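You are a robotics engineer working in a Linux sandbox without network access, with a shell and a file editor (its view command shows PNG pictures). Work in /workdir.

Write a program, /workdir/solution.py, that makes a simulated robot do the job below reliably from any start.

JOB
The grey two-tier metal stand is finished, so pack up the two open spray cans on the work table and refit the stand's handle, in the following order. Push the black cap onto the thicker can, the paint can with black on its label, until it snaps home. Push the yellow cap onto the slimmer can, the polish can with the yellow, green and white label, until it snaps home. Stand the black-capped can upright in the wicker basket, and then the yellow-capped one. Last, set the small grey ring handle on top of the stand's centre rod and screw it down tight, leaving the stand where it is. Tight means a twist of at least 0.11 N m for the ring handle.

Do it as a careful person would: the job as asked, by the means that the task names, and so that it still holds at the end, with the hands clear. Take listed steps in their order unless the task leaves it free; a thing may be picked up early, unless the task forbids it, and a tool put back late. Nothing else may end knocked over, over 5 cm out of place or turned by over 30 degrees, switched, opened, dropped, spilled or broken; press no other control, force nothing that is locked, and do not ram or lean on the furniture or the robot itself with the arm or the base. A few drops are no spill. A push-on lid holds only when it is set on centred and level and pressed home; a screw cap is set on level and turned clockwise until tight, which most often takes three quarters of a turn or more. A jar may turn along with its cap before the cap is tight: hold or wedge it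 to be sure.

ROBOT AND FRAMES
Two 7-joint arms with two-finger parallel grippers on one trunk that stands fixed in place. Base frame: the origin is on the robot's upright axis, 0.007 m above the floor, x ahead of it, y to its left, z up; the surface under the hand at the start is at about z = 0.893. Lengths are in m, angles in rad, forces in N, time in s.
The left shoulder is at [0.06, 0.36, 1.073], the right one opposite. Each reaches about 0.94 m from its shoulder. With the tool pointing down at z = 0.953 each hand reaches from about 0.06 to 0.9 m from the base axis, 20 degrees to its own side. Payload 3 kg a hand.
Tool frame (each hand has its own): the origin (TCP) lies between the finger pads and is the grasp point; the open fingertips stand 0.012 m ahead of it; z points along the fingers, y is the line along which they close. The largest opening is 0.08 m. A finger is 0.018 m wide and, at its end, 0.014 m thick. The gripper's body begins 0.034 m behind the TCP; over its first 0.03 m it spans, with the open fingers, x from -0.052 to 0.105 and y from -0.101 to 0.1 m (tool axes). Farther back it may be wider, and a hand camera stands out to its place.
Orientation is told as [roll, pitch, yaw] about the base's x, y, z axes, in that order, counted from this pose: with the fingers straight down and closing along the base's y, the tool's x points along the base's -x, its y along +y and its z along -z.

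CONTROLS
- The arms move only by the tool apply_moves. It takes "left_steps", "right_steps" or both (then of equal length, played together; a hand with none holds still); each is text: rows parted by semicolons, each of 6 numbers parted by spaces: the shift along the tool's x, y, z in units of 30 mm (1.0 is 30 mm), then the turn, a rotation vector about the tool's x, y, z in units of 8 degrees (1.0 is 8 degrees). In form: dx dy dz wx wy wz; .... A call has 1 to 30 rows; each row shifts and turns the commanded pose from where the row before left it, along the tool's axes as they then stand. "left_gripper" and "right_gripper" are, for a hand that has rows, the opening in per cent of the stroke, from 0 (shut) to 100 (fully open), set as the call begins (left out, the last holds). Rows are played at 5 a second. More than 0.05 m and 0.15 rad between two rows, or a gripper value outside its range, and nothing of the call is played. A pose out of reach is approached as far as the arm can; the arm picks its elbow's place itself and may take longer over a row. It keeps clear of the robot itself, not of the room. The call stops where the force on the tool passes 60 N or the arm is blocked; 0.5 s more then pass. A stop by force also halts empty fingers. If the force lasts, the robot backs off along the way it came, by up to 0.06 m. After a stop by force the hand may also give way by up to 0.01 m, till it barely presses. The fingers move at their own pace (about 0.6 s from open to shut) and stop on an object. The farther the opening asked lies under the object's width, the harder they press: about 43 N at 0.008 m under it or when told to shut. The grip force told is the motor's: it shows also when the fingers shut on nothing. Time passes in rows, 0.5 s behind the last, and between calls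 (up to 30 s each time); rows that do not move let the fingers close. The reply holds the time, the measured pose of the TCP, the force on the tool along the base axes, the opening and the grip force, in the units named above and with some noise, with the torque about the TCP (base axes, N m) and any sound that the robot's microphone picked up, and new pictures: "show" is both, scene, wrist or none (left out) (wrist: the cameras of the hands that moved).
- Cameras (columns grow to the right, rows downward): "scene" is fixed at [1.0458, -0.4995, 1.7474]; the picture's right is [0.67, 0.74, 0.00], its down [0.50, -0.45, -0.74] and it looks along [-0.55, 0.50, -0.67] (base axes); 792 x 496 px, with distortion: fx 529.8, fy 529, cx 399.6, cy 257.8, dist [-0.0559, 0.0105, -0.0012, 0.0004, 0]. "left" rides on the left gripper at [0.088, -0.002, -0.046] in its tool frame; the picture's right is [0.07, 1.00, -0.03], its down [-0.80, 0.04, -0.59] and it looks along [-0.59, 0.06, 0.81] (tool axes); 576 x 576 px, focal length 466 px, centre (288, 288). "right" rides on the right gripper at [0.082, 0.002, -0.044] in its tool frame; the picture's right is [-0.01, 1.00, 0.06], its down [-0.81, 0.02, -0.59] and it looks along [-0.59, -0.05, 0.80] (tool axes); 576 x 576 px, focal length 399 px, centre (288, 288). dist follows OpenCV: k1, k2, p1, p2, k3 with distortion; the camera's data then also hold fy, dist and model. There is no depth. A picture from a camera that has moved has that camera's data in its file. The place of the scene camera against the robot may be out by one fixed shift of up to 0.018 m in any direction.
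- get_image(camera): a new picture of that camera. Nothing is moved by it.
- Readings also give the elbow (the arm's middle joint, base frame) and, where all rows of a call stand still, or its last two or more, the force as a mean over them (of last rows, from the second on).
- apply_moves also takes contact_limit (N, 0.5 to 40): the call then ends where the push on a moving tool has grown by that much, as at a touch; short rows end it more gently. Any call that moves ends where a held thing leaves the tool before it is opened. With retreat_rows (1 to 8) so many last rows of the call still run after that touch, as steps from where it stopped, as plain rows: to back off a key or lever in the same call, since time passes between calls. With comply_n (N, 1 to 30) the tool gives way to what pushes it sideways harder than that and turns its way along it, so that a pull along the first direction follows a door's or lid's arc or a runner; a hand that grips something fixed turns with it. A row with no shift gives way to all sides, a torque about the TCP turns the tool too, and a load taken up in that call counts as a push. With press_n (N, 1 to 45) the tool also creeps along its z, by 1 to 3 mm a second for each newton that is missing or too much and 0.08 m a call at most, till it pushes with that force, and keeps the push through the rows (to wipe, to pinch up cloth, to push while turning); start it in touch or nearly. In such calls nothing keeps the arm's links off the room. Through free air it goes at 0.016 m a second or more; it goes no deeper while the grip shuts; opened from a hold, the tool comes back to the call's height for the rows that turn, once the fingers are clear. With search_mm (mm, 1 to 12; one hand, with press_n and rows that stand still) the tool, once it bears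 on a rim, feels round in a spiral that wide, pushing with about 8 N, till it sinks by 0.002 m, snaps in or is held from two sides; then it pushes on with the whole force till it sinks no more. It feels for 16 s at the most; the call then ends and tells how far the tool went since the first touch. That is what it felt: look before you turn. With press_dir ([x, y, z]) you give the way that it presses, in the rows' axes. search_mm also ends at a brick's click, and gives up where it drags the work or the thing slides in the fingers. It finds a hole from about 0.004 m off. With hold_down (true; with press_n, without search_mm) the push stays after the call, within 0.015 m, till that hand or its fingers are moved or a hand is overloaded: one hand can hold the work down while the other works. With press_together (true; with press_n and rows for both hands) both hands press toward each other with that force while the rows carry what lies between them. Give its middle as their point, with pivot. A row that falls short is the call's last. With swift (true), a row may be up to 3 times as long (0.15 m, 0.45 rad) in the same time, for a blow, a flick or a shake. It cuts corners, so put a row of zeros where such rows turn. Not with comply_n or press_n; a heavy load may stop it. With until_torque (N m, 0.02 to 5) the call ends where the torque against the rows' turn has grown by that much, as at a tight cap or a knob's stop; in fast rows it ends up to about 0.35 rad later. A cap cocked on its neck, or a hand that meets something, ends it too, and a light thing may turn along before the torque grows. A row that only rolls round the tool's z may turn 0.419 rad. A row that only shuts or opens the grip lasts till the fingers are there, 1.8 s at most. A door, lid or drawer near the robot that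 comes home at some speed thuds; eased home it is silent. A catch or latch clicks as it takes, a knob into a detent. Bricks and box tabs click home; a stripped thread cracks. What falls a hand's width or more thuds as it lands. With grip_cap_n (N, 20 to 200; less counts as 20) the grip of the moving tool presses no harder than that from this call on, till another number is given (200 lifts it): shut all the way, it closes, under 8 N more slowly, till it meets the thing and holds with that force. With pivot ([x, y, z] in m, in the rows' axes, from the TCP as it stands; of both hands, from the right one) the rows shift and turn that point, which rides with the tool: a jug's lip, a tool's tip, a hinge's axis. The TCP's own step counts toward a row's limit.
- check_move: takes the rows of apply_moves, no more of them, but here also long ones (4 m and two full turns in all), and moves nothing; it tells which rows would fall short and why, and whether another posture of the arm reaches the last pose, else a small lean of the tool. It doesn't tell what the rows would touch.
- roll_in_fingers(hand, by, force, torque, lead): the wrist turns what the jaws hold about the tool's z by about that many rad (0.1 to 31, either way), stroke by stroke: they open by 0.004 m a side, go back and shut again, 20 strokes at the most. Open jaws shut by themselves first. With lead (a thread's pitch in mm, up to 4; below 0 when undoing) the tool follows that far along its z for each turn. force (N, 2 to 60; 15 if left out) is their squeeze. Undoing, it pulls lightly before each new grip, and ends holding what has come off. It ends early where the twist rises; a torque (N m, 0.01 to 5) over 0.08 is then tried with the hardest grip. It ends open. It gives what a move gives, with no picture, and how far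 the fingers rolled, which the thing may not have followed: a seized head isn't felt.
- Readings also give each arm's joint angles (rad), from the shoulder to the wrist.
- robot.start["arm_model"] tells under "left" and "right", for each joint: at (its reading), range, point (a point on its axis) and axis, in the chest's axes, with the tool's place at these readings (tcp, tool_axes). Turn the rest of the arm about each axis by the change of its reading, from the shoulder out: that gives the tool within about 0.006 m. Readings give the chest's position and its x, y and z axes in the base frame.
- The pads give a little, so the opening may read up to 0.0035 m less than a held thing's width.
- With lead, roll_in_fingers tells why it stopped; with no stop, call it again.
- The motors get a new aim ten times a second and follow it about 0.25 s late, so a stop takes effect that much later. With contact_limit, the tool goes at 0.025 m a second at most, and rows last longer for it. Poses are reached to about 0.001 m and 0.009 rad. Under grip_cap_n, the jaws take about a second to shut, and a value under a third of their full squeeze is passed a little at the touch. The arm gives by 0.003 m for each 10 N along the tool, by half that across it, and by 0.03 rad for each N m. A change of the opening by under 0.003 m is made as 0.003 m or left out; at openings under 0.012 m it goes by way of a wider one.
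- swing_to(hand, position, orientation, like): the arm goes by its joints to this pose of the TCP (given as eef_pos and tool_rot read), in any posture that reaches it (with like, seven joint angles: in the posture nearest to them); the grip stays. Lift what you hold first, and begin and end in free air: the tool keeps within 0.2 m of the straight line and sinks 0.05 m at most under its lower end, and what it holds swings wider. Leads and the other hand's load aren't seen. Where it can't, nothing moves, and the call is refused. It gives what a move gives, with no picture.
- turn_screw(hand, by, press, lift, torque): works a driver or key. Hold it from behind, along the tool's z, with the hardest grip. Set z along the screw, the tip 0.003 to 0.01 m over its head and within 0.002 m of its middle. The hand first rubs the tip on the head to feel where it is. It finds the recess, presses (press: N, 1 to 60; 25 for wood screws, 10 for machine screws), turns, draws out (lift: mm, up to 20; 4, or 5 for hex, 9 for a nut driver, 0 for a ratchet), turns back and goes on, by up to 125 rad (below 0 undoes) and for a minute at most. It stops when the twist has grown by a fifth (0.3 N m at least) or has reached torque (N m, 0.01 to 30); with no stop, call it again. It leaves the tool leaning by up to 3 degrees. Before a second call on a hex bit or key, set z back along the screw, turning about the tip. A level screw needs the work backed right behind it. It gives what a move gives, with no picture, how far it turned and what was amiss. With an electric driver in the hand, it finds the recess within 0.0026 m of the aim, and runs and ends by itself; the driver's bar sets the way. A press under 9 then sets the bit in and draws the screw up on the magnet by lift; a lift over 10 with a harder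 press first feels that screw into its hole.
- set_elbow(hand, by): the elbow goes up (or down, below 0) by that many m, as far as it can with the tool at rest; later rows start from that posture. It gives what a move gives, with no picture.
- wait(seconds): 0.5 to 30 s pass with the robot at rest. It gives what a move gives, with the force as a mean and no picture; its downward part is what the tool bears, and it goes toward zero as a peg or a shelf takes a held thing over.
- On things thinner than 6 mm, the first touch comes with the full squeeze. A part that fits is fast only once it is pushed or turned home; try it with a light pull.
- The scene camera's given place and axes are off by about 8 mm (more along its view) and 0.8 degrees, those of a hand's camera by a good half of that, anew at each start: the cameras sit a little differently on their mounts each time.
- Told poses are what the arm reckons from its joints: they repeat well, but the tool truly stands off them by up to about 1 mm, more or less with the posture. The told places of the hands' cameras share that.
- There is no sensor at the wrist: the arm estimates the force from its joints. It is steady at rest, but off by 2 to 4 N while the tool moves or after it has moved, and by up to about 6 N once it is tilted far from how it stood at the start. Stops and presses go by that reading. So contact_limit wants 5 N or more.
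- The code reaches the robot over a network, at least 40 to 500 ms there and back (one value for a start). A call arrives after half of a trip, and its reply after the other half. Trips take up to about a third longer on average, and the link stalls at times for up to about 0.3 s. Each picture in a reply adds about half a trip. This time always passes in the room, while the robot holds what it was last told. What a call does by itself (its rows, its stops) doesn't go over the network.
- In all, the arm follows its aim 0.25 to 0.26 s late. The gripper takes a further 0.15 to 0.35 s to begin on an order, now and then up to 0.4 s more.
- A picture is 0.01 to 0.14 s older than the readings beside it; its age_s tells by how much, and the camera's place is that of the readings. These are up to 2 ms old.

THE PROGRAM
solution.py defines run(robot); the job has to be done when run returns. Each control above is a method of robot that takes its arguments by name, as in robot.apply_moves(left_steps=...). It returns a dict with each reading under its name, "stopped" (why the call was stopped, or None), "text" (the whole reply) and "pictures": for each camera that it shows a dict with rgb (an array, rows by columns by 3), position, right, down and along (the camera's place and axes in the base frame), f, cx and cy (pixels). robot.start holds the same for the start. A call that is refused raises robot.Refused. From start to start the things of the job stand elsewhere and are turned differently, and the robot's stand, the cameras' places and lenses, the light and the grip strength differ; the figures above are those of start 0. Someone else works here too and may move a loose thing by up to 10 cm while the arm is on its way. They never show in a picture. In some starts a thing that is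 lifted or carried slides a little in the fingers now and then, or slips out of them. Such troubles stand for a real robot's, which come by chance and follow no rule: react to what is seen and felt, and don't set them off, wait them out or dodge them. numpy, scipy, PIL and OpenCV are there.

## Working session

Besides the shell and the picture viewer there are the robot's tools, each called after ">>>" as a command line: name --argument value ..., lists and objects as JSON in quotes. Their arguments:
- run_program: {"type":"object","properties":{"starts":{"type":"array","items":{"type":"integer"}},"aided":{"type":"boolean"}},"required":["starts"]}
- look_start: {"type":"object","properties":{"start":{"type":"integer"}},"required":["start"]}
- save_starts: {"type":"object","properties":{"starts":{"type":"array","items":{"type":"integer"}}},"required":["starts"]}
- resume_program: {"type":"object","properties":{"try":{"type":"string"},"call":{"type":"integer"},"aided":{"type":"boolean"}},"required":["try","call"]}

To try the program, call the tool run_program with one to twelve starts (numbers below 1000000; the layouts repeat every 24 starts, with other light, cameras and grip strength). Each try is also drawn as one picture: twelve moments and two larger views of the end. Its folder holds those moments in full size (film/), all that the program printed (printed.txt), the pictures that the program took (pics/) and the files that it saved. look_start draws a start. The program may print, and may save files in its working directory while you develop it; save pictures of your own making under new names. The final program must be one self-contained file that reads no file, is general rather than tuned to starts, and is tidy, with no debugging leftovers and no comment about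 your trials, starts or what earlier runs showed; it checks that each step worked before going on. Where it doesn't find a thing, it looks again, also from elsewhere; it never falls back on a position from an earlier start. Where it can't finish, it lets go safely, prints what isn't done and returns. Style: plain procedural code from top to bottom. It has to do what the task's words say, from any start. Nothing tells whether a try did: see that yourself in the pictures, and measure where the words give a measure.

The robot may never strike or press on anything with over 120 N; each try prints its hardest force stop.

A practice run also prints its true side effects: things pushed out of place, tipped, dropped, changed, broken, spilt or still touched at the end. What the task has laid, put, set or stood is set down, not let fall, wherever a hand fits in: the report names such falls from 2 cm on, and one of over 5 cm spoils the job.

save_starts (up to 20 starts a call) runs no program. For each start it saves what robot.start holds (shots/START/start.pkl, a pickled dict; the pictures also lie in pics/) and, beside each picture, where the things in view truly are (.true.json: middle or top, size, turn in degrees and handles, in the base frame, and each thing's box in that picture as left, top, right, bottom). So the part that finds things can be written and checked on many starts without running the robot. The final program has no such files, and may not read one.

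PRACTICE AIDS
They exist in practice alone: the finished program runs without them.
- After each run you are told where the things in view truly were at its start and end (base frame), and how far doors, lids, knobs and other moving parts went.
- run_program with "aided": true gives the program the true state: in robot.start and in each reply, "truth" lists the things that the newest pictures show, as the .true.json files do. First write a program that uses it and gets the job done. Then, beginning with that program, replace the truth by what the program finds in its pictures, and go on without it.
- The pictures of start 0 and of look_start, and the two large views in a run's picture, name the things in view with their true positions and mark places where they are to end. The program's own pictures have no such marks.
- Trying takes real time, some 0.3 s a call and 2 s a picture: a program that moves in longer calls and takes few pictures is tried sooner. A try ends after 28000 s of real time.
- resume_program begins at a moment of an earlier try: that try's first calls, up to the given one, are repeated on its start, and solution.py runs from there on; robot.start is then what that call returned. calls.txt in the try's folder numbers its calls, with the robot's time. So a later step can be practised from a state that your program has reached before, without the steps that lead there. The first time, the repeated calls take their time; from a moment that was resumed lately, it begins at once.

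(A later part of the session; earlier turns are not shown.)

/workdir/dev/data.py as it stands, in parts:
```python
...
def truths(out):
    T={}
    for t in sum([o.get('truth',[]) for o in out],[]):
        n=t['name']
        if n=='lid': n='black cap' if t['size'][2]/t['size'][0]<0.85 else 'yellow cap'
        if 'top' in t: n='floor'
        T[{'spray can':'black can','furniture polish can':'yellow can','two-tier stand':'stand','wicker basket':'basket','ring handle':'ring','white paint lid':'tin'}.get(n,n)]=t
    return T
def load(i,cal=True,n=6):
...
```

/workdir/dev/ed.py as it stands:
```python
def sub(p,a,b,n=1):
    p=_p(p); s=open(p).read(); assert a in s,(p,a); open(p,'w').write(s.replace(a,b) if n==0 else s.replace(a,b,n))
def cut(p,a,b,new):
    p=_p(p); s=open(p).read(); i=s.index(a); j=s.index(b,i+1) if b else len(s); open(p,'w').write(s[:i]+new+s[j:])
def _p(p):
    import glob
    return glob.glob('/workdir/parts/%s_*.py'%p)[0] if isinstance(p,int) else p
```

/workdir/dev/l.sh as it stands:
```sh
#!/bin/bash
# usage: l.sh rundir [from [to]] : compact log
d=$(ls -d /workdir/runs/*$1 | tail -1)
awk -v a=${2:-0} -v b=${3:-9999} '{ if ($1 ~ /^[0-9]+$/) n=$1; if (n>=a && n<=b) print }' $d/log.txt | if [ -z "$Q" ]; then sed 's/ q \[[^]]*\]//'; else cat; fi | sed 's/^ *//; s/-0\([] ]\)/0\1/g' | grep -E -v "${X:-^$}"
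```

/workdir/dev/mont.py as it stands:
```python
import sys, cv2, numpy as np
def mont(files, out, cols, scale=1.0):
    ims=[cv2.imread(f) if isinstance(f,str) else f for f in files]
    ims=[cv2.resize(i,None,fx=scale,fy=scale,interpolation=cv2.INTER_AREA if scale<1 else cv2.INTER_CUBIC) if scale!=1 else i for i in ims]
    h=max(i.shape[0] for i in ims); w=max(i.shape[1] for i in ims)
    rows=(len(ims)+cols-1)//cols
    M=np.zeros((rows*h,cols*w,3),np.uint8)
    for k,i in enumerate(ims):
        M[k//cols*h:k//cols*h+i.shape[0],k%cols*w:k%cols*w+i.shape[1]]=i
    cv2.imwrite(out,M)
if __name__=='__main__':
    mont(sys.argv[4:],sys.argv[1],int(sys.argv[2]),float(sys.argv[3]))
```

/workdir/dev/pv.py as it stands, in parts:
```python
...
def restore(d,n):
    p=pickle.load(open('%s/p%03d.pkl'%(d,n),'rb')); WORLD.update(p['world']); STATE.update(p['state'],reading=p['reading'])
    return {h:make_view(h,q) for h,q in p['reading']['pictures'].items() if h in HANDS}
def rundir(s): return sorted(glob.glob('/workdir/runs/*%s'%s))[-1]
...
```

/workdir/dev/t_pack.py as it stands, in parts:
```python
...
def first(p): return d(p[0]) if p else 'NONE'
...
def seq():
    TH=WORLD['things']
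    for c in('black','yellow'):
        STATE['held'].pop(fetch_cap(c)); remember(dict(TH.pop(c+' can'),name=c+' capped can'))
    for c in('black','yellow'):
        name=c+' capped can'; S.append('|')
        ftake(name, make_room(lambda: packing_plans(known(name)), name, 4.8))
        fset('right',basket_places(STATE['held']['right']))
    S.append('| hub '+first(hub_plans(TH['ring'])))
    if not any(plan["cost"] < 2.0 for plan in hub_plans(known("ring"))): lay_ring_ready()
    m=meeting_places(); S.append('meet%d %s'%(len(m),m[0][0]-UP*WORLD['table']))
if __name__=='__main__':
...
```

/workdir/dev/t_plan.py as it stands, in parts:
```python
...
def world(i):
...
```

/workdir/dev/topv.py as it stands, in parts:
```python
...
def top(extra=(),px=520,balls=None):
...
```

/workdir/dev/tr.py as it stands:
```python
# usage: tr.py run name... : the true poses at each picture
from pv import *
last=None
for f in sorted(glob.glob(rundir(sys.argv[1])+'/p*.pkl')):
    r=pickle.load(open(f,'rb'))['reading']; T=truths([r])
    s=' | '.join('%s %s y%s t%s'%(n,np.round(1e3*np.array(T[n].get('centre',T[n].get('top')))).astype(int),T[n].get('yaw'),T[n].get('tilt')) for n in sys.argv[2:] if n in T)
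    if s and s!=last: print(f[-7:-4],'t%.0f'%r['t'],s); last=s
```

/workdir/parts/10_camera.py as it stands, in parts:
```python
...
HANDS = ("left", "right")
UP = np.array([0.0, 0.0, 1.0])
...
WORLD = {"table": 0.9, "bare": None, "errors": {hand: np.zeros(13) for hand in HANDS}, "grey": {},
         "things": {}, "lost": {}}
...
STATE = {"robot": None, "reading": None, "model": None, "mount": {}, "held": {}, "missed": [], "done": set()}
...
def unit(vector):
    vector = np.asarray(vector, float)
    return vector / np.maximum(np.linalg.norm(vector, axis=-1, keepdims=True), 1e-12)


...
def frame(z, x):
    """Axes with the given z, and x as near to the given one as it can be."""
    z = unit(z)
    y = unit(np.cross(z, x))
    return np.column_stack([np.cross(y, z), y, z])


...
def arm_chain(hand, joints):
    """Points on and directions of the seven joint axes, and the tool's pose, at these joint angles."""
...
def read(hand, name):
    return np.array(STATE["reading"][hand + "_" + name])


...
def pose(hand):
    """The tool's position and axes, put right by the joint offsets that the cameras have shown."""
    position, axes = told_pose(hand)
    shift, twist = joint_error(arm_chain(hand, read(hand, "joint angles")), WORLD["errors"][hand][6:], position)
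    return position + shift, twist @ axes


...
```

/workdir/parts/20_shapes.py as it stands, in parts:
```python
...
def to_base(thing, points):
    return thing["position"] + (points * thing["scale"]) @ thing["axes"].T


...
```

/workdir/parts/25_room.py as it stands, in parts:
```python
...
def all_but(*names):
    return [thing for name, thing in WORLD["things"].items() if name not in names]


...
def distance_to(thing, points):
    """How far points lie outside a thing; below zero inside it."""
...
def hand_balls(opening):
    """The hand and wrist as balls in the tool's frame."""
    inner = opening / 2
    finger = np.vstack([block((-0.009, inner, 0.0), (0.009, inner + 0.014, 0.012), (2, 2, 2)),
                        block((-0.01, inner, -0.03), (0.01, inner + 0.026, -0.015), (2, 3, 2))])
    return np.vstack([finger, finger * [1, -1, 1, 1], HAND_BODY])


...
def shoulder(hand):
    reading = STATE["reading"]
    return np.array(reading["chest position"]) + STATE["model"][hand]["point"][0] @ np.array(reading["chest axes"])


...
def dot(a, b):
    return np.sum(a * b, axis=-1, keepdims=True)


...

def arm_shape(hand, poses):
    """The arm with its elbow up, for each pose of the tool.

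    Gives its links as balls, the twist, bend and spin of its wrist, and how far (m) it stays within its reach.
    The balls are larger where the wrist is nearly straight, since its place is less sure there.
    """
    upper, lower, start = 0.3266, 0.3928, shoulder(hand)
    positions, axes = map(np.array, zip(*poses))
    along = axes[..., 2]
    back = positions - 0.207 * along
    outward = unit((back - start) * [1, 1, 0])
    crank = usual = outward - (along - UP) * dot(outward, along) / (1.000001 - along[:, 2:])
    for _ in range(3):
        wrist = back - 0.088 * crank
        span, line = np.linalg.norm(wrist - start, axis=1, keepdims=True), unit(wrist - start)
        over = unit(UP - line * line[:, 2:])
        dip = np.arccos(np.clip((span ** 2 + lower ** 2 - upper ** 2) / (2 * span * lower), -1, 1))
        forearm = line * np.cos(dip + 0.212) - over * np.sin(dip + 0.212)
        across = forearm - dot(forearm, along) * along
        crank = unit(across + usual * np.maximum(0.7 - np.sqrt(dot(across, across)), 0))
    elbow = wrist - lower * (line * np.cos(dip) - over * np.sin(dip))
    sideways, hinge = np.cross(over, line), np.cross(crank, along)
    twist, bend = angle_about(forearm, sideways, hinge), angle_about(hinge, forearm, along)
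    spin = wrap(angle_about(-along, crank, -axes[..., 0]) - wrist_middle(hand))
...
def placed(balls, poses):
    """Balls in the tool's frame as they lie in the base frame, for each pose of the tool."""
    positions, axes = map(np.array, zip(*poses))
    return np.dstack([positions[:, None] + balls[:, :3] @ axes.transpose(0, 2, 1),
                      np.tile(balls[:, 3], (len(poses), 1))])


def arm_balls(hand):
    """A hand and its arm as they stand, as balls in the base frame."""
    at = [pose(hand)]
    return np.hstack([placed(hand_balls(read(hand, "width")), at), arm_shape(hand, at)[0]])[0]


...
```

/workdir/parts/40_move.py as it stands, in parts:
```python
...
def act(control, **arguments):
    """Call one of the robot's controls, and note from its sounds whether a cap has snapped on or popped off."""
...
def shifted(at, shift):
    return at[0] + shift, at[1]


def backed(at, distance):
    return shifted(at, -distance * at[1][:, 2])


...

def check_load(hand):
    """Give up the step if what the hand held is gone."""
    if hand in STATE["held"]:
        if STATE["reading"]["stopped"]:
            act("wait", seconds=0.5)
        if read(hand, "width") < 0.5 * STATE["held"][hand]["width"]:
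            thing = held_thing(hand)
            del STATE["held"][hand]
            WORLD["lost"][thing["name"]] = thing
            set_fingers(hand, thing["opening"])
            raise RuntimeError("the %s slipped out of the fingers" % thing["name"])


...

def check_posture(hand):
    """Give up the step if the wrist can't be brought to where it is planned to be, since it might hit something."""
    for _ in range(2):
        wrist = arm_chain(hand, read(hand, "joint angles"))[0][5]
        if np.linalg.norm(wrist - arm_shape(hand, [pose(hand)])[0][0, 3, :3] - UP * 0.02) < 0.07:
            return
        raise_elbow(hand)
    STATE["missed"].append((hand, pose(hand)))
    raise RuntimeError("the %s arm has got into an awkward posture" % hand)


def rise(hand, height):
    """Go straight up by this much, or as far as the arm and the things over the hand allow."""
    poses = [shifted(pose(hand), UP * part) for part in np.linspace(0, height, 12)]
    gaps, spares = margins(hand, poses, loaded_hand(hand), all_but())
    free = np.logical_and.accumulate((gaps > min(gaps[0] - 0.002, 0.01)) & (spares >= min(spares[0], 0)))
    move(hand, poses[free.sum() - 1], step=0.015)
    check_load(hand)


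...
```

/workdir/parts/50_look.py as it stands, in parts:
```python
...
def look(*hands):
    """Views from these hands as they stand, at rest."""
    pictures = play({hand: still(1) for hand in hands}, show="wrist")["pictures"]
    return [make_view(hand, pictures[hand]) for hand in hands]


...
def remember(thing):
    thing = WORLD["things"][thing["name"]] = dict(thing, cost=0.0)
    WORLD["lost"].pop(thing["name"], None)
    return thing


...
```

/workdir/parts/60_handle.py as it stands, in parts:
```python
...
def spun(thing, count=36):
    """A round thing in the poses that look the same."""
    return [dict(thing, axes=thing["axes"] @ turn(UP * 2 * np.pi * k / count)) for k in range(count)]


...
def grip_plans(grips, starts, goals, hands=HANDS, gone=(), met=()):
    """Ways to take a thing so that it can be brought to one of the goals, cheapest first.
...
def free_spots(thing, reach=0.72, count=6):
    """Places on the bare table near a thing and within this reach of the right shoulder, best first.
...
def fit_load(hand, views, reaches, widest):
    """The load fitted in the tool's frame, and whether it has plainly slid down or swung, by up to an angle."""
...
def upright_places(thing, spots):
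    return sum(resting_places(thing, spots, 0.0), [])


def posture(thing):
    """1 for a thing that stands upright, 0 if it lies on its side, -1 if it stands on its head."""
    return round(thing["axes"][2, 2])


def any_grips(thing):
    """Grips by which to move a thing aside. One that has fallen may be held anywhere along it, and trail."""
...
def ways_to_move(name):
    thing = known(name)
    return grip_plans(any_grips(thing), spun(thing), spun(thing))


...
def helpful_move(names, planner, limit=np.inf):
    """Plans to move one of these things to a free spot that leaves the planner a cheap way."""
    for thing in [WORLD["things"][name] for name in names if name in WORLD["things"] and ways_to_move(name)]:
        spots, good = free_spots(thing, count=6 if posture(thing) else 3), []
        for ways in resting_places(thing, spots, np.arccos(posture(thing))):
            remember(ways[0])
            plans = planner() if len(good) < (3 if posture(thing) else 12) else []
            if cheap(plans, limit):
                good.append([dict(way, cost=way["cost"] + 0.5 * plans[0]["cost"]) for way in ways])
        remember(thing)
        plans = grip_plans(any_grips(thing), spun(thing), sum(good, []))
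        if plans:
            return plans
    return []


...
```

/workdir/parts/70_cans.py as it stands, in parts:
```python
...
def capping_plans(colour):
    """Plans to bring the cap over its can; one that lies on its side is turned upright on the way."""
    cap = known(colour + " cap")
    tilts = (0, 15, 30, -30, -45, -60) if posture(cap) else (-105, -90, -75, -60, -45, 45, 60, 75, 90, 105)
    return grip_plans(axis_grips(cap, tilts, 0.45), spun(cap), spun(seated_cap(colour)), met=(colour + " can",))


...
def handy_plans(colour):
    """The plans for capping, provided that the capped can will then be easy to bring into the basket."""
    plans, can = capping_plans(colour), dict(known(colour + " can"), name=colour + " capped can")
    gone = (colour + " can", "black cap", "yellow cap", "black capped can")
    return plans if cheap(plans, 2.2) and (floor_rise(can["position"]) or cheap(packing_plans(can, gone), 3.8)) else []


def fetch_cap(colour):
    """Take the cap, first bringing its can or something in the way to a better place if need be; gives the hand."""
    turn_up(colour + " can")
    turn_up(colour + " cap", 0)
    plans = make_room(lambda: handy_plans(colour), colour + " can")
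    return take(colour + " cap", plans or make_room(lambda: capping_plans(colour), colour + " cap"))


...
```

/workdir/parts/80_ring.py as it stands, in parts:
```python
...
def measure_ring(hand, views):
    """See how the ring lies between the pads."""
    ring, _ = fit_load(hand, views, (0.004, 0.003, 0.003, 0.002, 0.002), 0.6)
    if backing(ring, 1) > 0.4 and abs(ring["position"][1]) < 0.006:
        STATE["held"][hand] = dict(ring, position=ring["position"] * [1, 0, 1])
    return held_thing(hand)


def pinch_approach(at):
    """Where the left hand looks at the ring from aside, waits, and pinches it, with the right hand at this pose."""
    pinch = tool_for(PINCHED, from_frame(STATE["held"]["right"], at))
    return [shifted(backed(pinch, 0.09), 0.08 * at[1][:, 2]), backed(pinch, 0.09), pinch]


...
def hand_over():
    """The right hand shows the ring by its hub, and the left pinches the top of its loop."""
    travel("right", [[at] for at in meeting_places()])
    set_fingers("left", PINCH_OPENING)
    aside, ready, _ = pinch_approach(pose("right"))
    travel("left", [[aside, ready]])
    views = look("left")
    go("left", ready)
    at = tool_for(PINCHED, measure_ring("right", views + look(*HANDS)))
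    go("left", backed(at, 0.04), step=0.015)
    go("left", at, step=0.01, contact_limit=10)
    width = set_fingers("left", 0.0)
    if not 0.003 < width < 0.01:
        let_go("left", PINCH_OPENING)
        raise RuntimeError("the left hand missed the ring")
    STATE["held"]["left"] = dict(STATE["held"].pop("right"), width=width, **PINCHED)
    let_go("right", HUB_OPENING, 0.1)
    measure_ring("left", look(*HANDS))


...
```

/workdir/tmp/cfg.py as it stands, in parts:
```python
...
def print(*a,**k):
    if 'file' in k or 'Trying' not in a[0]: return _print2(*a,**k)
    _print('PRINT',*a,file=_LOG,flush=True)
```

```bash
cd /workdir/dev && sed -i "s/    m=meeting_places()/    STATE['held']={'right':hub_grip()}; m=meeting_places(); STATE['held']={}/" t_pack.py; cat > packall.sh <<'EOF'
#!/bin/bash
cd /workdir/dev; (python3 t_pack.py "range(12)" > ../tmp/a.txt &  python3 t_pack.py "range(36,48)" > ../tmp/b.txt; wait); cat ../tmp/a.txt ../tmp/b.txt | sed 's/->\[[^]]*\] //g; s/| hub.*meet/| meet/; s/ \+/ /g; s/.cap:. c[0-9.]* t[-0-9]* //g'
EOF
chmod +x packall.sh; ./packall.sh
```

```text
 0 bcan:r c1.1 t30 tw-0.4>-0.6 b0.9>0.9 | bcan:r c2.8 t-80 tw-1.8>-1.8 b1.1>1.0 | ycan:r c2.0 t-74 tw-1.7>-1.7 b0.8>1.1 | meet44 [ 0.6 -0.05 0.2 ] 8.8s
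 1 | bcan:r c3.2 t-80 tw1.6>1.2 b0.9>1.5 | ycan:r c2.5 t-68 tw1.3>1.5 b1.1>0.8 | meet61 [ 0.55 -0.05 0.2 ] 1.8s
 2 bcan:r c1.7 t-45 tw0.8>0.8 b1.0>1.5 | bcan:r c2.3 t-82 tw-1.4>-2.0 b1.5>1.1 | ycan:r c1.7 t-72 tw1.6>1.9 b0.8>0.8 | meet55 [ 0.55 -0.1 0.2 ] 5.0s
 3 | bcan:r c3.4 t-76 tw1.5>0.7 b0.9>2.0 | ycan:r c1.9 t-72 tw1.4>0.7 b1.3>2.1 | meet38 [ 0.55 -0.1 0.24] 3.4s
 4 bcan:r c1.5 t30 tw-0.4>-0.6 b0.9>1.0 | bcan:r c2.7 t-78 tw-1.2>-0.6 b1.8>2.1 | ycan:r c2.3 t-66 tw1.3>0.8 b0.8>1.9 | meet54 [ 0.55 -0.05 0.2 ] 7.6s
 5 | bcan:r c1.6 t-74 tw1.6>1.0 b1.1>1.8 | ycan:r c2.4 t-74 tw1.6>1.4 b0.8>1.2 | meet49 [ 0.55 -0.1 0.2 ] 2.6s
 6 | bcan:r c3.7 t-84 tw-1.7>-0.7 b1.0>2.2 | ycan:r c2.4 t-74 tw1.4>0.9 b1.3>2.1 | meet43 [ 0.55 -0.05 0.2 ] 4.0s
 7 | bcan:r c3.3 t-80 tw1.6>0.5 b1.1>2.2 | ycan:r c1.8 t-70 tw1.2>0.7 b1.5>2.1 | meet16 [ 0.55 -0.05 0.34] 3.8s
 8 | bcan:r c2.5 t-74 tw1.2>0.9 b1.7>1.8 | ycan:r c2.4 t-72 tw1.5>1.3 b0.8>1.3 | meet60 [ 0.55 -0.05 0.2 ] 2.3s
 9 ycan:r c1.7 t-30 tw-0.0>-0.6 b0.9>0.9 | bcan:r c2.3 t-78 tw1.3>1.1 b1.6>1.9 | ycan:r c2.3 t-68 tw1.1>0.9 b1.7>1.8 | meet56 [ 0.55 -0.05 0.2 ] 6.7s
10 bcan:r c2.1 t-45 tw-0.5>-0.2 b0.7>2.0 ycan:r c10.1 t-82 tw-1.6>2.2 b0.6>0.8 | bcan:r c3.1 t-82 tw2.0>0.7 b1.1>2.3 | ycan:r c1.9 t-74 tw1.2>1.1 b1.7>1.9 | meet44 [ 0.55 -0.05 0.24] 11.1s
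11 ycan:l c2.9 t60 tw-0.9>1.1 b0.6>1.1 | bcan:r c3.3 t-76 tw-1.2>-1.6 b1.7>1.1 | ycan:r c2.9 t-72 tw1.8>1.0 b0.9>1.9 | meet63 [ 0.55 -0.05 0.2 ] 5.7s
36 | bcan:r c2.2 t-76 tw1.5>0.7 b1.2>2.2 | ycan:r c2.2 t-72 tw1.3>0.7 b1.4>2.2 | meet45 [ 0.55 -0.15 0.2 ] 3.3s
37 bcan:l c1.7 t45 tw0.7>0.9 b0.9>0.9 | bcan:r c2.3 t-84 tw1.3>0.9 b1.7>2.1 | ycan:r c2.3 t-70 tw1.3>0.8 b1.2>2.0 | meet52 [ 0.55 -0.1 0.2 ] 6.2s
38 bcan:r c2.0 t45 tw0.1>1.0 b0.5>0.9 | bcan:r c2.5 t-78 tw1.2>1.0 b1.7>1.9 | ycan:r c2.3 t-72 tw1.5>1.3 b1.0>1.2 | meet43 [ 0.55 -0.15 0.2 ] 5.1s
39 | bcan:r c2.9 t-78 tw1.1>0.6 b2.0>2.0 | ycan:r c2.2 t-74 tw1.6>0.7 b0.8>2.2 | meet25 [ 0.55 -0.1 0.28] 3.8s
40 bcan:r c1.3 t-30 tw-0.5>-0.5 b0.9>1.5 | bcan:r c3.4 t-78 tw-1.4>-0.6 b1.4>2.1 | ycan:r c2.6 t-70 tw-1.4>-0.8 b1.0>2.0 | meet40 [ 0.55 -0.1 0.24] 7.7s
41 bcan:r c2.8 t-82 tw-1.6>-0.9 b1.3>2.0 | bcan:r c2.7 t-82 tw-0.9>-0.5 b2.0>2.4 | ycan:r c2.4 t-68 tw-1.4>-0.8 b0.9>2.0 | meet43 [ 0.55 -0.1 0.2 ] 7.3s
42 | bcan:r c1.7 t-76 tw1.1>0.6 b1.8>2.2 | ycan:r c2.1 t-72 tw1.6>1.3 b0.8>1.3 | meet35 [ 0.55 -0.15 0.24] 3.2s
43 | bcan:r c3.2 t-78 tw1.5>0.5 b1.2>2.2 | ycan:r c1.9 t-72 tw-1.1>-0.6 b1.8>2.2 | meet39 [0.6 0. 0.2] 3.6s
44 | bcan:r c2.5 t-80 tw-1.5>-2.0 b1.3>1.0 | ycan:r c1.6 t-74 tw-1.0>-0.6 b2.0>2.1 | meet44 [ 0.55 -0.1 0.2 ] 3.9s
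45 | bcan:r c3.0 t-78 tw-1.5>-0.6 b1.2>2.0 | ycan:r c1.7 t-66 tw-1.1>-0.6 b1.6>2.1 | meet32 [ 0.55 -0.15 0.24] 4.5s
46 bcan:r c0.6 t-0 tw-0.0>-0.0 b1.1>1.0 | bcan:r c2.5 t-74 tw-0.7>-0.6 b2.2>2.0 | ycan:r c1.8 t-72 tw1.2>0.7 b1.7>2.2 | meet44 [ 0.55 -0.1 0.24] 9.9s
47 | bcan:r c2.1 t-82 tw1.6>1.0 b1.2>2.1 | ycan:r c1.8 t-70 tw1.2>0.9 b1.5>1.9 | meet58 [ 0.55 -0.05 0.2 ] 2.4s
```

```bash
cd /workdir/dev && cat > t_10.py <<'EOF'
from t_pack import *
from topv import top
world(10); STATE['done']=set(); TH=WORLD['things']; a=top()
STATE['held'].pop(fetch_cap('black')); remember(dict(TH.pop('black can'),name='black capped can'))
th=TH['yellow can']; sp=free_spots(th,count=10)
for s in sp:
    pl=upright_places(th,[s]); p=grip_plans(any_grips(th),spun(th),pl); remember(pl[0]); h=handy_plans('yellow'); c=capping_plans('yellow'); remember(th)
    print(s,first(p),'handy',first(h),'cap',first(c))
print(first(ways_to_move('yellow can')))
mont([a,top([dict(th,position=s) for s in sp])],'/workdir/tmp/a.png',2,0.8)
EOF
python3 t_10.py
```

```text
[ 0.7179 -0.08    0.9094] r c10.1 t-82 handy r c0.9 t15 cap r c0.9 t15
[ 0.6379 -0.08    0.9094] r c10.3 t-82 handy l c0.8 t15 cap l c0.8 t15
[ 0.6779 -0.02    0.9094] r c8.7 t-82 handy r c1.7 t-60 cap r c1.7 t-60
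[ 0.5779 -0.12    0.9094] NONE handy r c0.6 t-30 cap r c0.6 t-30
[ 0.5979 -0.02    0.9094] r c8.0 t-82 handy l c1.3 t30 cap l c1.3 t30
[0.5579 0.1    0.9094] r c3.2 t-82 handy l c1.0 t-30 cap l c1.0 t-30
[ 0.7579 -0.02    0.9094] r c8.1 t-82 handy r c1.2 t-30 cap r c1.2 t-30
[ 0.7779 -0.12    0.9094] NONE handy r c0.8 t15 cap r c0.8 t15
[ 0.4979 -0.14    0.9094] r c8.2 t-82 handy r c0.6 t-30 cap r c0.6 t-30
[0.4779 0.1    0.9094] r c3.2 t-82 handy l c0.7 t-30 cap l c0.7 t-30
r c4.7 t-82
```

View /workdir/tmp/a.png

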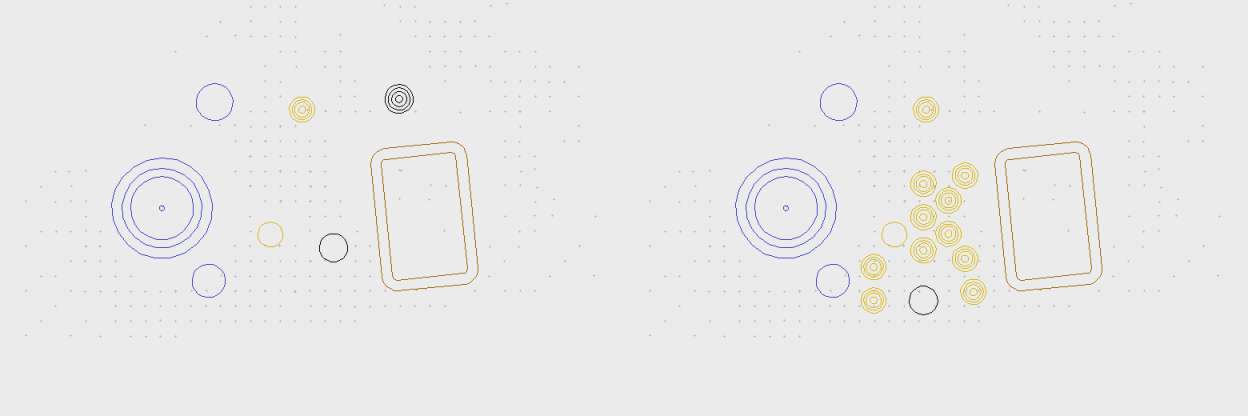

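```bash
cd /workdir/dev && cat > e_.py <<'EOF'
from ed import *
sub(60,'count=6 if posture(thing) else 3','count=8 if posture(thing) else 3')
sub(60,'if len(good) < (3 if posture(thing) else 12) else []','if len(good) < 12 else []')
EOF
python3 e_.py; ./packall.sh | grep -E "^ ?[0-9]+ .can" | sed 's/ b[0-9.]*>[0-9.]*//g; s/| meet.*\]//'; cd ../runs; grep -E "leant|hardest" 036*/log.txt | grep -v start78 | cut -c1-200 | head; n=$(grep -B8 -m1 "missed the ring" 036_start89/log.txt | grep -m1 -E "^ *[0-9]+ t" | awk '{print $1}'); ../dev/l.sh 036_start89 $((n-2)) $((n+16)) | cut -c1-170
```

```text
 0 bcan:r c1.1 t30 tw-0.4>-0.6 | bcan:r c2.8 t-80 tw-1.8>-1.8 | ycan:r c2.0 t-74 tw-1.7>-1.7  13.6s
 2 bcan:r c1.7 t-45 tw0.8>0.8 | bcan:r c2.3 t-82 tw-1.4>-2.0 | ycan:r c1.7 t-72 tw1.6>1.9  7.7s
 4 bcan:r c1.5 t30 tw-0.4>-0.6 | bcan:r c2.7 t-78 tw-1.2>-0.6 | ycan:r c2.3 t-66 tw1.3>0.8  12.3s
 9 ycan:r c1.7 t-30 tw-0.0>-0.6 | bcan:r c2.3 t-78 tw1.3>1.1 | ycan:r c2.3 t-68 tw1.1>0.9  11.1s
10 bcan:r c2.1 t-45 tw-0.5>-0.2 ycan:r c5.2 t-82 tw-1.6>-1.3 | bcan:r c2.7 t-82 tw-1.5>-0.8 | ycan:r c2.0 t-74 tw1.1>1.2  19.4s
11 ycan:l c2.9 t60 tw-0.9>1.1 | bcan:r c3.3 t-76 tw-1.2>-1.6 | ycan:r c2.9 t-72 tw1.8>1.0  10.0s
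37 bcan:l c1.7 t45 tw0.7>0.9 | bcan:r c2.3 t-84 tw1.3>0.9 | ycan:r c2.3 t-70 tw1.3>0.8  8.5s
38 bcan:r c2.0 t45 tw0.1>1.0 | bcan:r c2.5 t-78 tw1.2>1.0 | ycan:r c2.3 t-72 tw1.5>1.3  7.7s
40 bcan:r c1.3 t-30 tw-0.5>-0.5 | bcan:r c3.4 t-78 tw-1.4>-0.6 | ycan:r c2.6 t-70 tw-1.4>-0.8  12.6s
41 bcan:r c2.8 t-82 tw-1.6>-0.9 | bcan:r c2.7 t-82 tw-0.9>-0.5 | ycan:r c2.4 t-68 tw-1.4>-0.8  8.6s
46 bcan:r c0.6 t-0 tw-0.0>-0.0 | bcan:r c2.5 t-74 tw-0.7>-0.6 | ycan:r c1.8 t-72 tw1.2>0.7  14.1s
036_start80/log.txt: 77 t193 touch_down<set_cap_on<cap_can l [862 19 1110] [176 90 -74] F [-2 -1 2] Tz0.33 w56.6 q [-3 11 10 11 10 6 12] the left forearm leant on something, up to 21 N
036_start80/log.txt: 78 t196 touch_down<set_cap_on<cap_can l [862 20 1113] [-116 89 -7] F [-1 -2 0] Tz0.38 w56.6 q [-3 11 10 11 10 6 12] the left forearm leant on something, up to 69 N hardest press o
036_start80/log.txt: 79 t197 check_load<touch_down<set_cap_on l [862 19 1112] [-117 89 -7] F [-1 -2 1] Tz0.33 w56.6 q [-3 11 10 11 10 6 12] the left forearm leant on something, up to 13 N hardest pres
036_start80/log.txt: 80 t198 touch_down<set_cap_on<cap_can l [862 19 1110] [-116 90 -6] F [-0 -0 2] Tz0.15 w56.6 q [-3 11 10 11 10 6 12] the left forearm leant on something, up to 44 N hardest press o
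036_start80/log.txt: 81 t200 touch_down<set_cap_on<cap_can l [863 19 1112] [-106 89 4] F [-1 -2 1] Tz0.30 w56.6 q [-3 11 10 11 10 6 12] the left forearm leant on something, up to 70 N hardest press of
036_start80/log.txt: 82 t201 check_load<touch_down<set_cap_on l [863 19 1112] [-108 89 2] F [-1 -2 1] Tz0.27 w56.6 q [-3 11 10 11 10 6 12] the left forearm leant on something, up to 12 N hardest press
036_start80/log.txt: 83 t202 touch_down<set_cap_on<cap_can l [863 19 1112] [-124 89 -14] F [-0 -1 2] Tz0.13 w56.6 q [-3 11 10 11 10 6 12] the left forearm leant on something, up to 33 N hardest press 
036_start80/log.txt: 84 t203 check_load<touch_down<set_cap_on l [863 19 1112] [-125 89 -15] F [-0 -1 2] Tz0.14 w56.6 q [-3 11 10 11 10 6 12] the left forearm leant on something, up to 11 N hardest pre
036_start80/log.txt: 85 t205 set_fingers<let_go<set_cap_on l [862 18 1112] [-123 89 -14] F [-0 -1 2] Tz0.08 w79.9 q [-3 11 10 11 10 6 11] the left forearm leant on something, up to 12 N hardest press 
036_start80/log.txt: 86 t206 let_go<set_cap_on<cap_can l [856 37 1111] [-126 89 -16] F [1 -1 2] Tz0.06 w79.9 q [-3 11 10 12 10 6 11] the left forearm leant on something, up to 12 N hardest press of ba
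281 t688 look<hand_over<fit_ring l [562 125 1130] [50 0 180] F [1 1 -1] Tz-0.22 w40.0
282 t690 go<hand_over<fit_ring l [562 68 1188] [50 0 180] F [3 0 -1] Tz-0.37 w40.0
283 t690 look<hand_over<fit_ring r [561 -49 1096] [0 -45 90] F [-1 -1 0] Tz-0.20 w14.6
measure_ring: [-25.3 0.0 13.7] sup [0.33 0.4  0.52] | ring [562 -22 1104] m-1.00 s1.000 err[0.5 -5.3 -15.2] tilt 39.8/50 (2.8s)
284 t695 go<hand_over<fit_ring l [563 17 1150] [40 0 180] F [0 2 1] Tz-0.18 w40.0
285 t698 go<hand_over<fit_ring l [562 -9 1121] [40 0 180] F [2 1 1] Tz-0.21 w40.0
286 t699 set_fingers<hand_over<fit_ring l [562 -8 1121] [40 0 180] F [2 1 1] Tz-0.21 w0.0
287 t701 set_fingers<let_go<hand_over l [562 -8 1121] [40 0 180] F [2 1 1] Tz-0.20 w40.0
288 t702 let_go<hand_over<fit_ring l [562 5 1136] [40 0 180] F [1 0 -2] Tz-0.17 w40.0
289 t704 let_go<hand_over<fit_ring l [562 43 1182] [40 0 180] F [1 0 -1] Tz-0.13 w40.0
PRINT Trying again, since the left hand missed the ring.
in_reach: NO [618 -2 918][0 -18 -98][0 -98 18] 
292 t708 go<travel<hover r [618 -81 938] [0 10 90] F [0 -1 2] Tz-0.03 w14.6
293 t709 touch_down<set_down<put_aside r [617 -82 931] [0 10 90] F [1 1 2] Tz-0.09 w14.6
294 t712 touch_down<set_down<put_aside r [618 -82 913] [0 10 90] F [0 -3 0] Tz0.04 w14.6 STOP 11 (right hand): touch
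295 t713 check_load<touch_down<set_down r [619 -82 913] [0 10 90] F [0 -3 0] Tz0.04 w14.6
remember: ring [619 -60 895] m-1.00 s1.000 err[57.8 -45.9 -218.7] tilt 94.8/50 
296 t714 set_fingers<let_go<set_down r [618 -82 913] [0 10 90] F [0 -2 0] Tz0.05 w35.6
297 t716 let_go<set_down<put_aside r [618 -78 933] [0 10 90] F [0 -2 0] Tz-0.22 w35.6
298 t718 let_go<set_down<put_aside r [619 -68 992] [0 10 90] F [1 -2 -1] Tz-0.11 w35.6
remember: ring [618 -60 900] m-1.00 s1.000 err[57.0 -45.5 -213.2] tilt 95.0/50 
299 t719 look<set_down<put_aside r [619 -68 992] [0 10 90] F [0 -2 -1] Tz-0.10 w35.6
backing: ring 0.09 
PRINT Trying again, since the ring is not where it should be.
```

```bash
cd /workdir/dev && grep -E "^ *(78|80) t" ../runs/036_start80/log.txt | cut -c150-500; grep -E "^(77|78)[ :.]" ../runs/036_start80/calls.txt | cut -c1-300; python3 pv.py 036_start89 3 0.8 281 283
```

```text
ing, up to 69 N hardest press of base, trunk or arm so far: 69 N stops so far: 1 STOP 7 (left hand): the arm was blocked (forearm on something outside)
ing, up to 44 N hardest press of base, trunk or arm so far: 69 N stops so far: 1
77 193.4 s apply_moves
78 195.5 s apply_moves
```

View /workdir/tmp/a.png

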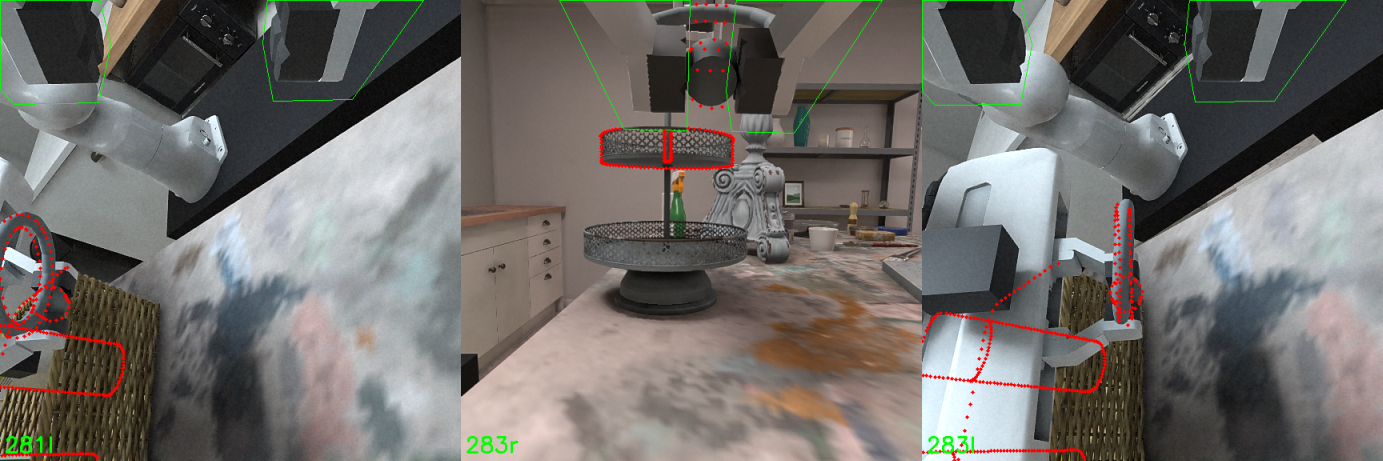

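```bash
cd /workdir/dev && cat > t_ho.py <<'EOF'
from pv import *
import re
R=[]
for d in sorted(glob.glob('/workdir/runs/03[3-9]*')):
    L=[int(l.split()[0]) for l in open(d+'/log.txt') if 'look<hand_over' in l]
    for a,b in zip(L,L[1:]):
        if b-a!=2: continue
        va=restore(d,a); vb=restore(d,b); T=truths([STATE['reading']])
        if 'ring' not in T or 'right' not in STATE['held']: continue
        at=pose('right'); tr=(np.array(T['ring']['centre'])-at[0])@at[1]; c=lambda th:to_base(th,np.array([0.0065,0,0]))
        s='%s %d prior %s'%(d[-11:],b,np.round((c(STATE['held']['right'])-tr)*1e3))
        for V in ([va['left'],vb['left'],vb['right']],[va['left'],vb['left']]):
            th,pl=fit_load('right',V,(0.004,0.003,0.003,0.002,0.002),0.6)
            s+=' | %s %d %s'%(np.round((c(th)-tr)*1e3),pl,np.round(th['support'],1))
        print(s.replace('. ',' ').replace('.]',']').replace('-0 ','0 '),flush=True)
EOF
python3 t_ho.py | sed 's/  */ /g'
```

```text
033_start58 268 prior [0 0 1] | [-1 -1 1] 0 [0.8 0.7] | [-1 -1 1] 0 [0.8 0.7]
033_start60 189 prior [ 1 0 -0] | [ 0 0 -0] 0 [0.7 0.7] | [ 0 0 -0] 0 [0.7 0.7]
033_start63 216 prior [0 1 0] | [0 0 1] 0 [0.7 0.5] | [0 0 1] 0 [0.7 0.5]
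033_start64 205 prior [0 0 1] | [-1 0 1] 0 [0.8 0.6] | [-1 0 1] 0 [0.8 0.6]
033_start65 219 prior [ 1 0 -2] | [0 0 0] 0 [0.8 0.8] | [0 0 0] 0 [0.8 0.8]
035_start70 475 prior [ 0 0 -2] | [ 1 1 -1] 0 [0.7 0.7] | [ 1 1 -1] 0 [0.7 0.7]
035_start70 539 prior [0 0 -1] | [ 1 1 -0] 0 [0.8 0.7] | [ 1 1 -0] 0 [0.8 0.7]
035_start75 460 prior [0 0 -1] | [ 1 1 -1] 0 [0.8 0.8] | [ 1 1 -1] 0 [0.8 0.8]
036_start79 173 prior [0 1 1] | [-1 0 1] 0 [0.8 0.6] | [-1 0 1] 0 [0.8 0.6]
036_start80 204 prior [-1 0 -0] | [1 1 0] 0 [0.8 0.7] | [1 1 0] 0 [0.8 0.7]
036_start81 181 prior [-1 0 -1] | [-1 -1 0] 0 [0.8 0.7 0.6] | [-1 -1 0] 0 [0.8 0.7]
036_start82 212 prior [ 1 -1 1] | [ 1 0 -1] 0 [0.7 0.7] | [ 1 0 -1] 0 [0.7 0.7]
036_start83 219 prior [0 0 0] | [-1 -1 -0] 0 [0.8 0.7] | [-1 -1 -0] 0 [0.8 0.7]
036_start84 199 prior [-1 0 0] | [ 1 0 0] 0 [0.7 0.6] | [ 1 0 0] 0 [0.7 0.6]
036_start85 196 prior [ 0 0 -0] | [ 1 0 -0] 0 [0.7 0.6] | [ 1 0 -0] 0 [0.7 0.6]
036_start86 188 prior [-2 0 -1] | [-2 -1 1] 0 [0.8 0.6] | [-2 -1 1] 0 [0.8 0.6]
036_start87 259 prior [ 1 0 -2] | [-1 1 -1] 0 [0.8 0.7 0.7] | [0 1 -1] 0 [0.8 0.7]
036_start88 207 prior [-1 1 0] | [-1 1 -1] 0 [0.8 0.7] | [-1 1 -1] 0 [0.8 0.7]
036_start89 283 prior [ 2 -1 0] | [14 1 7] 1 [0.3 0.4 0.5] | [ 2 1 -0] 0 [0.5 0.6]
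036_start89 330 prior [ 1 0 -0] | [1 0 1] 0 [0.8 0.7] | [1 0 1] 0 [0.8 0.7]
```

```bash
cd /workdir/dev && cat > e_.py <<'EOF'
from ed import *
sub(80,'measure_ring("right", views + look(*HANDS))','measure_ring("right", views + look("left"))')
sub(80,'0.08 * at[1][:, 2]','0.06 * at[1][:, 2]')
sub(25,'''def arm_shape(hand, poses):
    """The arm with its elbow up, for each pose of the tool.''','''def arm_shape(hand, poses, elbow_way=UP):
    """The arm with its elbow pointing this way, for each pose of the tool.''')
sub(25,'over = unit(UP - line * line[:, 2:])','over = unit(elbow_way - line * dot(line, elbow_way))')
sub(25,'''def arm_balls(hand):
    """A hand and its arm as they stand, as balls in the base frame."""
    at = [pose(hand)]
    return np.hstack([placed(hand_balls(read(hand, "width")), at), arm_shape(hand, at)[0]])[0]
''','''def arm_as_it_is(hand, poses):
    """The arm's balls for each pose of the tool, if the elbow goes on pointing as it does now."""
    return arm_shape(hand, poses, read(hand, "elbow") - shoulder(hand))[0]


def arm_balls(hand):
    """A hand and its arm as they stand, as balls in the base frame."""
    at = [pose(hand)]
    return np.hstack([placed(hand_balls(read(hand, "width")), at), arm_as_it_is(hand, at)])[0]
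''')
cut(40,'def check_posture','def rise(','''def check_posture(hand, poses):
    """Give up the step unless the arm, as it has come to stand or with its elbow raised, is clear at these poses."""
    for _ in range(3):
        balls = arm_as_it_is(hand, poses)
        gaps = [distance_to(thing, balls[..., :3]) for thing in all_but()] + [balls[..., 2] - WORLD["table"]]
        wrist_error = np.linalg.norm(arm_chain(hand, read(hand, "joint angles"))[0][5] - balls[0, 3, :3])
        if np.min(gaps - balls[..., 3]) > max(wrist_error - 0.05, 0):
            return
        act("set_elbow", hand=hand, by=0.1)
    STATE["missed"].append((hand, poses[-1]))
    raise RuntimeError("the %s arm has got into an awkward posture" % hand)


''')
sub(40,'check_posture(hand)\n','check_posture(hand, poses)\n')
sub(60,'''        check_load(hand)
        if not stopped or''','''        check_load(hand)
        if "blocked" in (stopped or ""):
            STATE["missed"].append((hand, at))
            return False
        if not stopped or''')
EOF
python3 e_.py; cat > t_post.py <<'EOF'
from pv import *
import re
for d in sorted(glob.glob('/workdir/runs/03[56]*')):
    for l in open(d+'/log.txt'):
        m=re.match(r'\s*(\d+) t\d+ look<(take|watch)<(\S+)',l)
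        if not m: continue
        p=pickle.load(open('%s/p%03d.pkl'%(d,int(m.group(1))),'rb')); WORLD.update(p['world']); STATE.update(p['state'],reading=p['reading'])
        if m.group(2)=='take': h=list(p['reading']['pictures'])[0]; poses=[pose(h),backed(pose(h),-0.085)]
        else: h=list(STATE['held'])[0]; poses=[pose(h),shifted(pose(h),-UP*(0.1 if 'basket' in l else 0.07))]
        g=[]
        for balls in (arm_as_it_is(h,poses),arm_shape(h,poses)[0]):
            gaps=[distance_to(t,balls[...,:3]) for t in all_but()]+[balls[...,2]-WORLD['table']]; g.append(np.min(gaps-balls[...,3]))
        we=np.linalg.norm(arm_chain(h,read(h,'joint angles'))[0][5]-arm_as_it_is(h,poses)[0,3,:3])
        if g[0]<0.006 or we>0.03: print(d[-11:],m.group(1),m.group(3),h,'real %.3f model %.3f wrist %.3f'%(*g,we))
EOF
python3 t_post.py
```

```text
035_start70 185 set_cap_on right real 0.038 model 0.049 wrist 0.033
035_start70 505 take left real 0.004 model 0.020 wrist 0.001
036_start78 91 take right real -0.037 model 0.046 wrist 0.048
036_start78 101 set_in_basket right real -0.089 model 0.036 wrist 0.153
036_start78 148 set_in_basket right real -0.089 model 0.039 wrist 0.152
036_start82 62 take right real -0.001 model 0.011 wrist 0.019
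036_start83 151 set_in_basket right real 0.013 model 0.019 wrist 0.070
```

```bash
cd /workdir/dev && Q=1 ./l.sh 036_start80 60 78 | cut -c1-150; grep -E "^ *7[5-9] " ../runs/036_start80/calls.txt | head -1; ls ../runs/036_start80/film
```

```text
61 t157 go<travel<point_camera l [426 74 1296] [-4 0 29] F [0 0 1] Tz0.06 w79.8 q [-2 -4 6 18 3 16 9]
62 t158 look<look_round<known l [426 74 1296] [-4 0 29] F [0 0 1] Tz0.06 w79.8 q [-2 -4 6 18 3 16 9]
remember: yellow cap [488 -57 934] m0.96 s0.996 err[0.1 0.9 -0.3] tilt 90.0/90 
take yellow cap l c1.3 t10 l c1.4 t0
63 t163 raise_elbow<travel<take l [426 75 1296] [-4 0 29] F [-1 1 2] Tz0.20 w79.8 q [1 -3 4 18 2 16 10] left hand out of reach, approached as far as t
65 t166 go<travel<take l [476 -82 1017] [10 0 30] F [0 1 0] Tz0.16 w79.8 q [3 4 6 17 -3 13 15]
66 t167 look<take<take l [476 -82 1018] [10 0 30] F [-1 1 1] Tz0.17 w79.8 q [3 4 6 17 -3 13 15]
remember: yellow cap [488 -58 934] m0.97 s0.996 err[-0.3 -0.1 -0.3] tilt 90.0/90 
67 t168 go<take<take l [475 -80 1003] [10 0 30] F [0 1 2] Tz0.20 w79.8 q [3 4 6 18 -3 12 15]
68 t172 take<take<fetch_cap l [469 -69 934] [10 0 30] F [0 1 2] Tz0.31 w79.8 q [3 4 6 19 -3 11 15]
69 t174 set_fingers<take<take l [468 -69 934] [10 0 30] F [0 1 2] Tz0.13 w51.2 q [3 4 6 19 -3 11 15]
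70 t175 go<take<take l [469 -69 948] [10 0 30] F [1 1 0] Tz0.08 w51.2 q [3 4 6 19 -3 11 15]
72 t182 go<travel<hover l [860 20 1166] [-111 90 -1] F [0 -2 1] Tz0.29 w51.1 q [-3 10 10 11 10 6 13]
74 t187 go<travel<point_camera r [709 -48 1218] [-3 -24 26] F [0 1 1] Tz-0.12 w79.9 q [2 3 3 15 -2 10 1]
75 t189 look<watch<set_cap_on r [708 -48 1218] [-3 -24 26] F [1 2 0] Tz-0.18 w79.9 q [2 3 3 15 -2 10 1]
measure_load: [-22.9 0.0 0.0] sup 0 | yellow cap [860 20 1142] m-1.00 s0.996 err[-1.0 -1.0 -1.3] tilt 0.1/0 
remember: yellow can [862 19 905] m0.81 s0.996 err[2.0 -0.2 -1.3] tilt 0.0/0 
76 t192 go<set_cap_on<cap_can l [863 19 1134] [-125 90 -16] F [-2 -1 2] Tz0.37 w56.1 q [-3 11 10 11 10 6 12]
77 t193 touch_down<set_cap_on<cap_can l [862 19 1110] [176 90 -74] F [-2 -1 2] Tz0.33 w56.6 q [-3 11 10 11 10 6 12] the left forearm leant on somethin
78 t196 touch_down<set_cap_on<cap_can l [862 20 1113] [-116 89 -7] F [-1 -2 0] Tz0.38 w56.6 q [-3 11 10 11 10 6 12] the left forearm leant on somethin
75 188.7 s apply_moves
00_0s.png
01_60s.png
02_83s.png
03_107s.png
04_134s.png
05_166s.png
06_224s.png
07_278s.png
08_350s.png
09_435s.png
10_542s.png
11_669s.png
```

```bash
cd /workdir/dev && cat > t_.py <<'EOF'
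from topv import *
V=restore(rundir('036_start80'),75); h='left'; print(arm_chain(h,read(h,'joint angles'))[0]); 
B=arm_as_it_is(h,[shifted(pose(h),-UP*0.055)])[0]; print(B)
for t in all_but(): print(t['name'],t['position'],(distance_to(t,B[:,:3])-B[:,3]).min())
R=arm_balls('right'); print((np.linalg.norm(B[:,None,:3]-R[:,:3],axis=-1)-B[:,None,3]-R[:,3]).min())
EOF
python3 t_.py; python3 tr.py 036_start80 stand tin | tail -5; python3 mont.py ../tmp/a.png 2 0.9 ../runs/036_start80/film/0[56]*.png
```

```text
[[0.06   0.36   1.073 ]
 [0.06   0.36   1.073 ]
 [0.3216 0.4277 1.2368]
 [0.3609 0.3652 1.1998]
 [0.7105 0.1864 1.1901]
 [0.7105 0.1864 1.1901]
 [0.8262 0.1146 1.1645]]
[[0.3502 0.3234 1.2267 0.0665]
 [0.3757 0.3964 1.1633 0.0665]
 [0.7438 0.198  1.1174 0.0665]
 [0.7096 0.1856 1.134  0.0665]
 [0.727  0.192  1.1749 0.0665]
 [0.7437 0.1981 1.2141 0.0665]
 [0.6853 0.2347 1.2268 0.0665]
 [0.6229 0.2699 1.2304 0.0665]
 [0.5575 0.2956 1.2054 0.0665]
 [0.5069 0.3268 1.2149 0.0665]
 [0.4601 0.3594 1.2336 0.0665]]
basket [ 0.6802 -0.4775  0.9226] 0.3567538253612729
stand [0.5577 0.4458 0.9051] 0.008150259276622482
tin [0.8369 0.2992 0.9051] 0.0802261093947112
yellow can [0.8609 0.019  0.9051] 0.12528766175198836
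ring [0.4705 0.2446 0.9106] 0.2158674045677667
black capped can [ 0.748  -0.0873  0.9051] 0.1982468156337549
0.10907076983758655
165 t397 stand [ 558  449 1055] y10.0 t0
190 t464 stand [ 558  449 1055] y10.0 t0 | tin [ 837  300 1002] y-174.0 t0
225 t537 stand [ 559  449 1055] y10.0 t0 | tin [ 837  300 1002] y-174.0 t0
227 t539 stand [ 560  449 1056] y10.0 t0 | tin [ 837  300 1002] y-174.0 t0
229 t543 stand [ 558  448 1072] y10.0 t0 | tin [ 837  300 1002] y-174.0 t0
```

View /workdir/tmp/a.png

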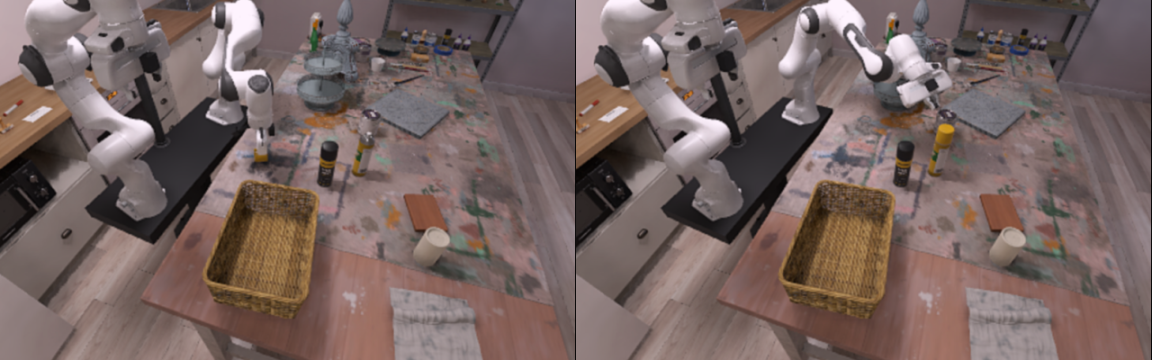

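```bash
cd /workdir/dev && cat > e_.py <<'EOF'
from ed import *
sub(25,'''def arm_as_it_is(hand, poses):''','''def wrist_place(hand):
    return arm_chain(hand, read(hand, "joint angles"))[0][5]


def arm_as_it_is(hand, poses):''')
sub(25,'read(hand, "elbow") - shoulder(hand))[0]','read(hand, "elbow") - 0.55 * shoulder(hand) - 0.45 * wrist_place(hand))[0]')
sub(40,'''    for _ in range(3):
        balls = arm_as''','''    for room in (0.015, 0.005, 0.0):
        balls = arm_as''')
sub(40,'''        wrist_error = np.linalg.norm(arm_chain(hand, read(hand, "joint angles"))[0][5] - balls[0, 3, :3])
        if np.min(gaps - balls[..., 3]) > max(wrist_error - 0.05, 0):''','''        if np.min(gaps - balls[..., 3]) > max(np.linalg.norm(wrist_place(hand) - balls[0, 3, :3]) - 0.06, room):''')
EOF
python3 e_.py; python3 t_post.py
```

```text
035_start70 185 set_cap_on right real 0.034 model 0.049 wrist 0.033
035_start70 505 take left real 0.001 model 0.020 wrist 0.001
036_start78 91 take right real -0.034 model 0.046 wrist 0.042
036_start78 101 set_in_basket right real -0.099 model 0.036 wrist 0.148
036_start78 148 set_in_basket right real -0.098 model 0.039 wrist 0.148
036_start80 75 set_cap_on left real -0.025 model 0.080 wrist 0.012
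036_start83 151 set_in_basket right real 0.010 model 0.019 wrist 0.069
```

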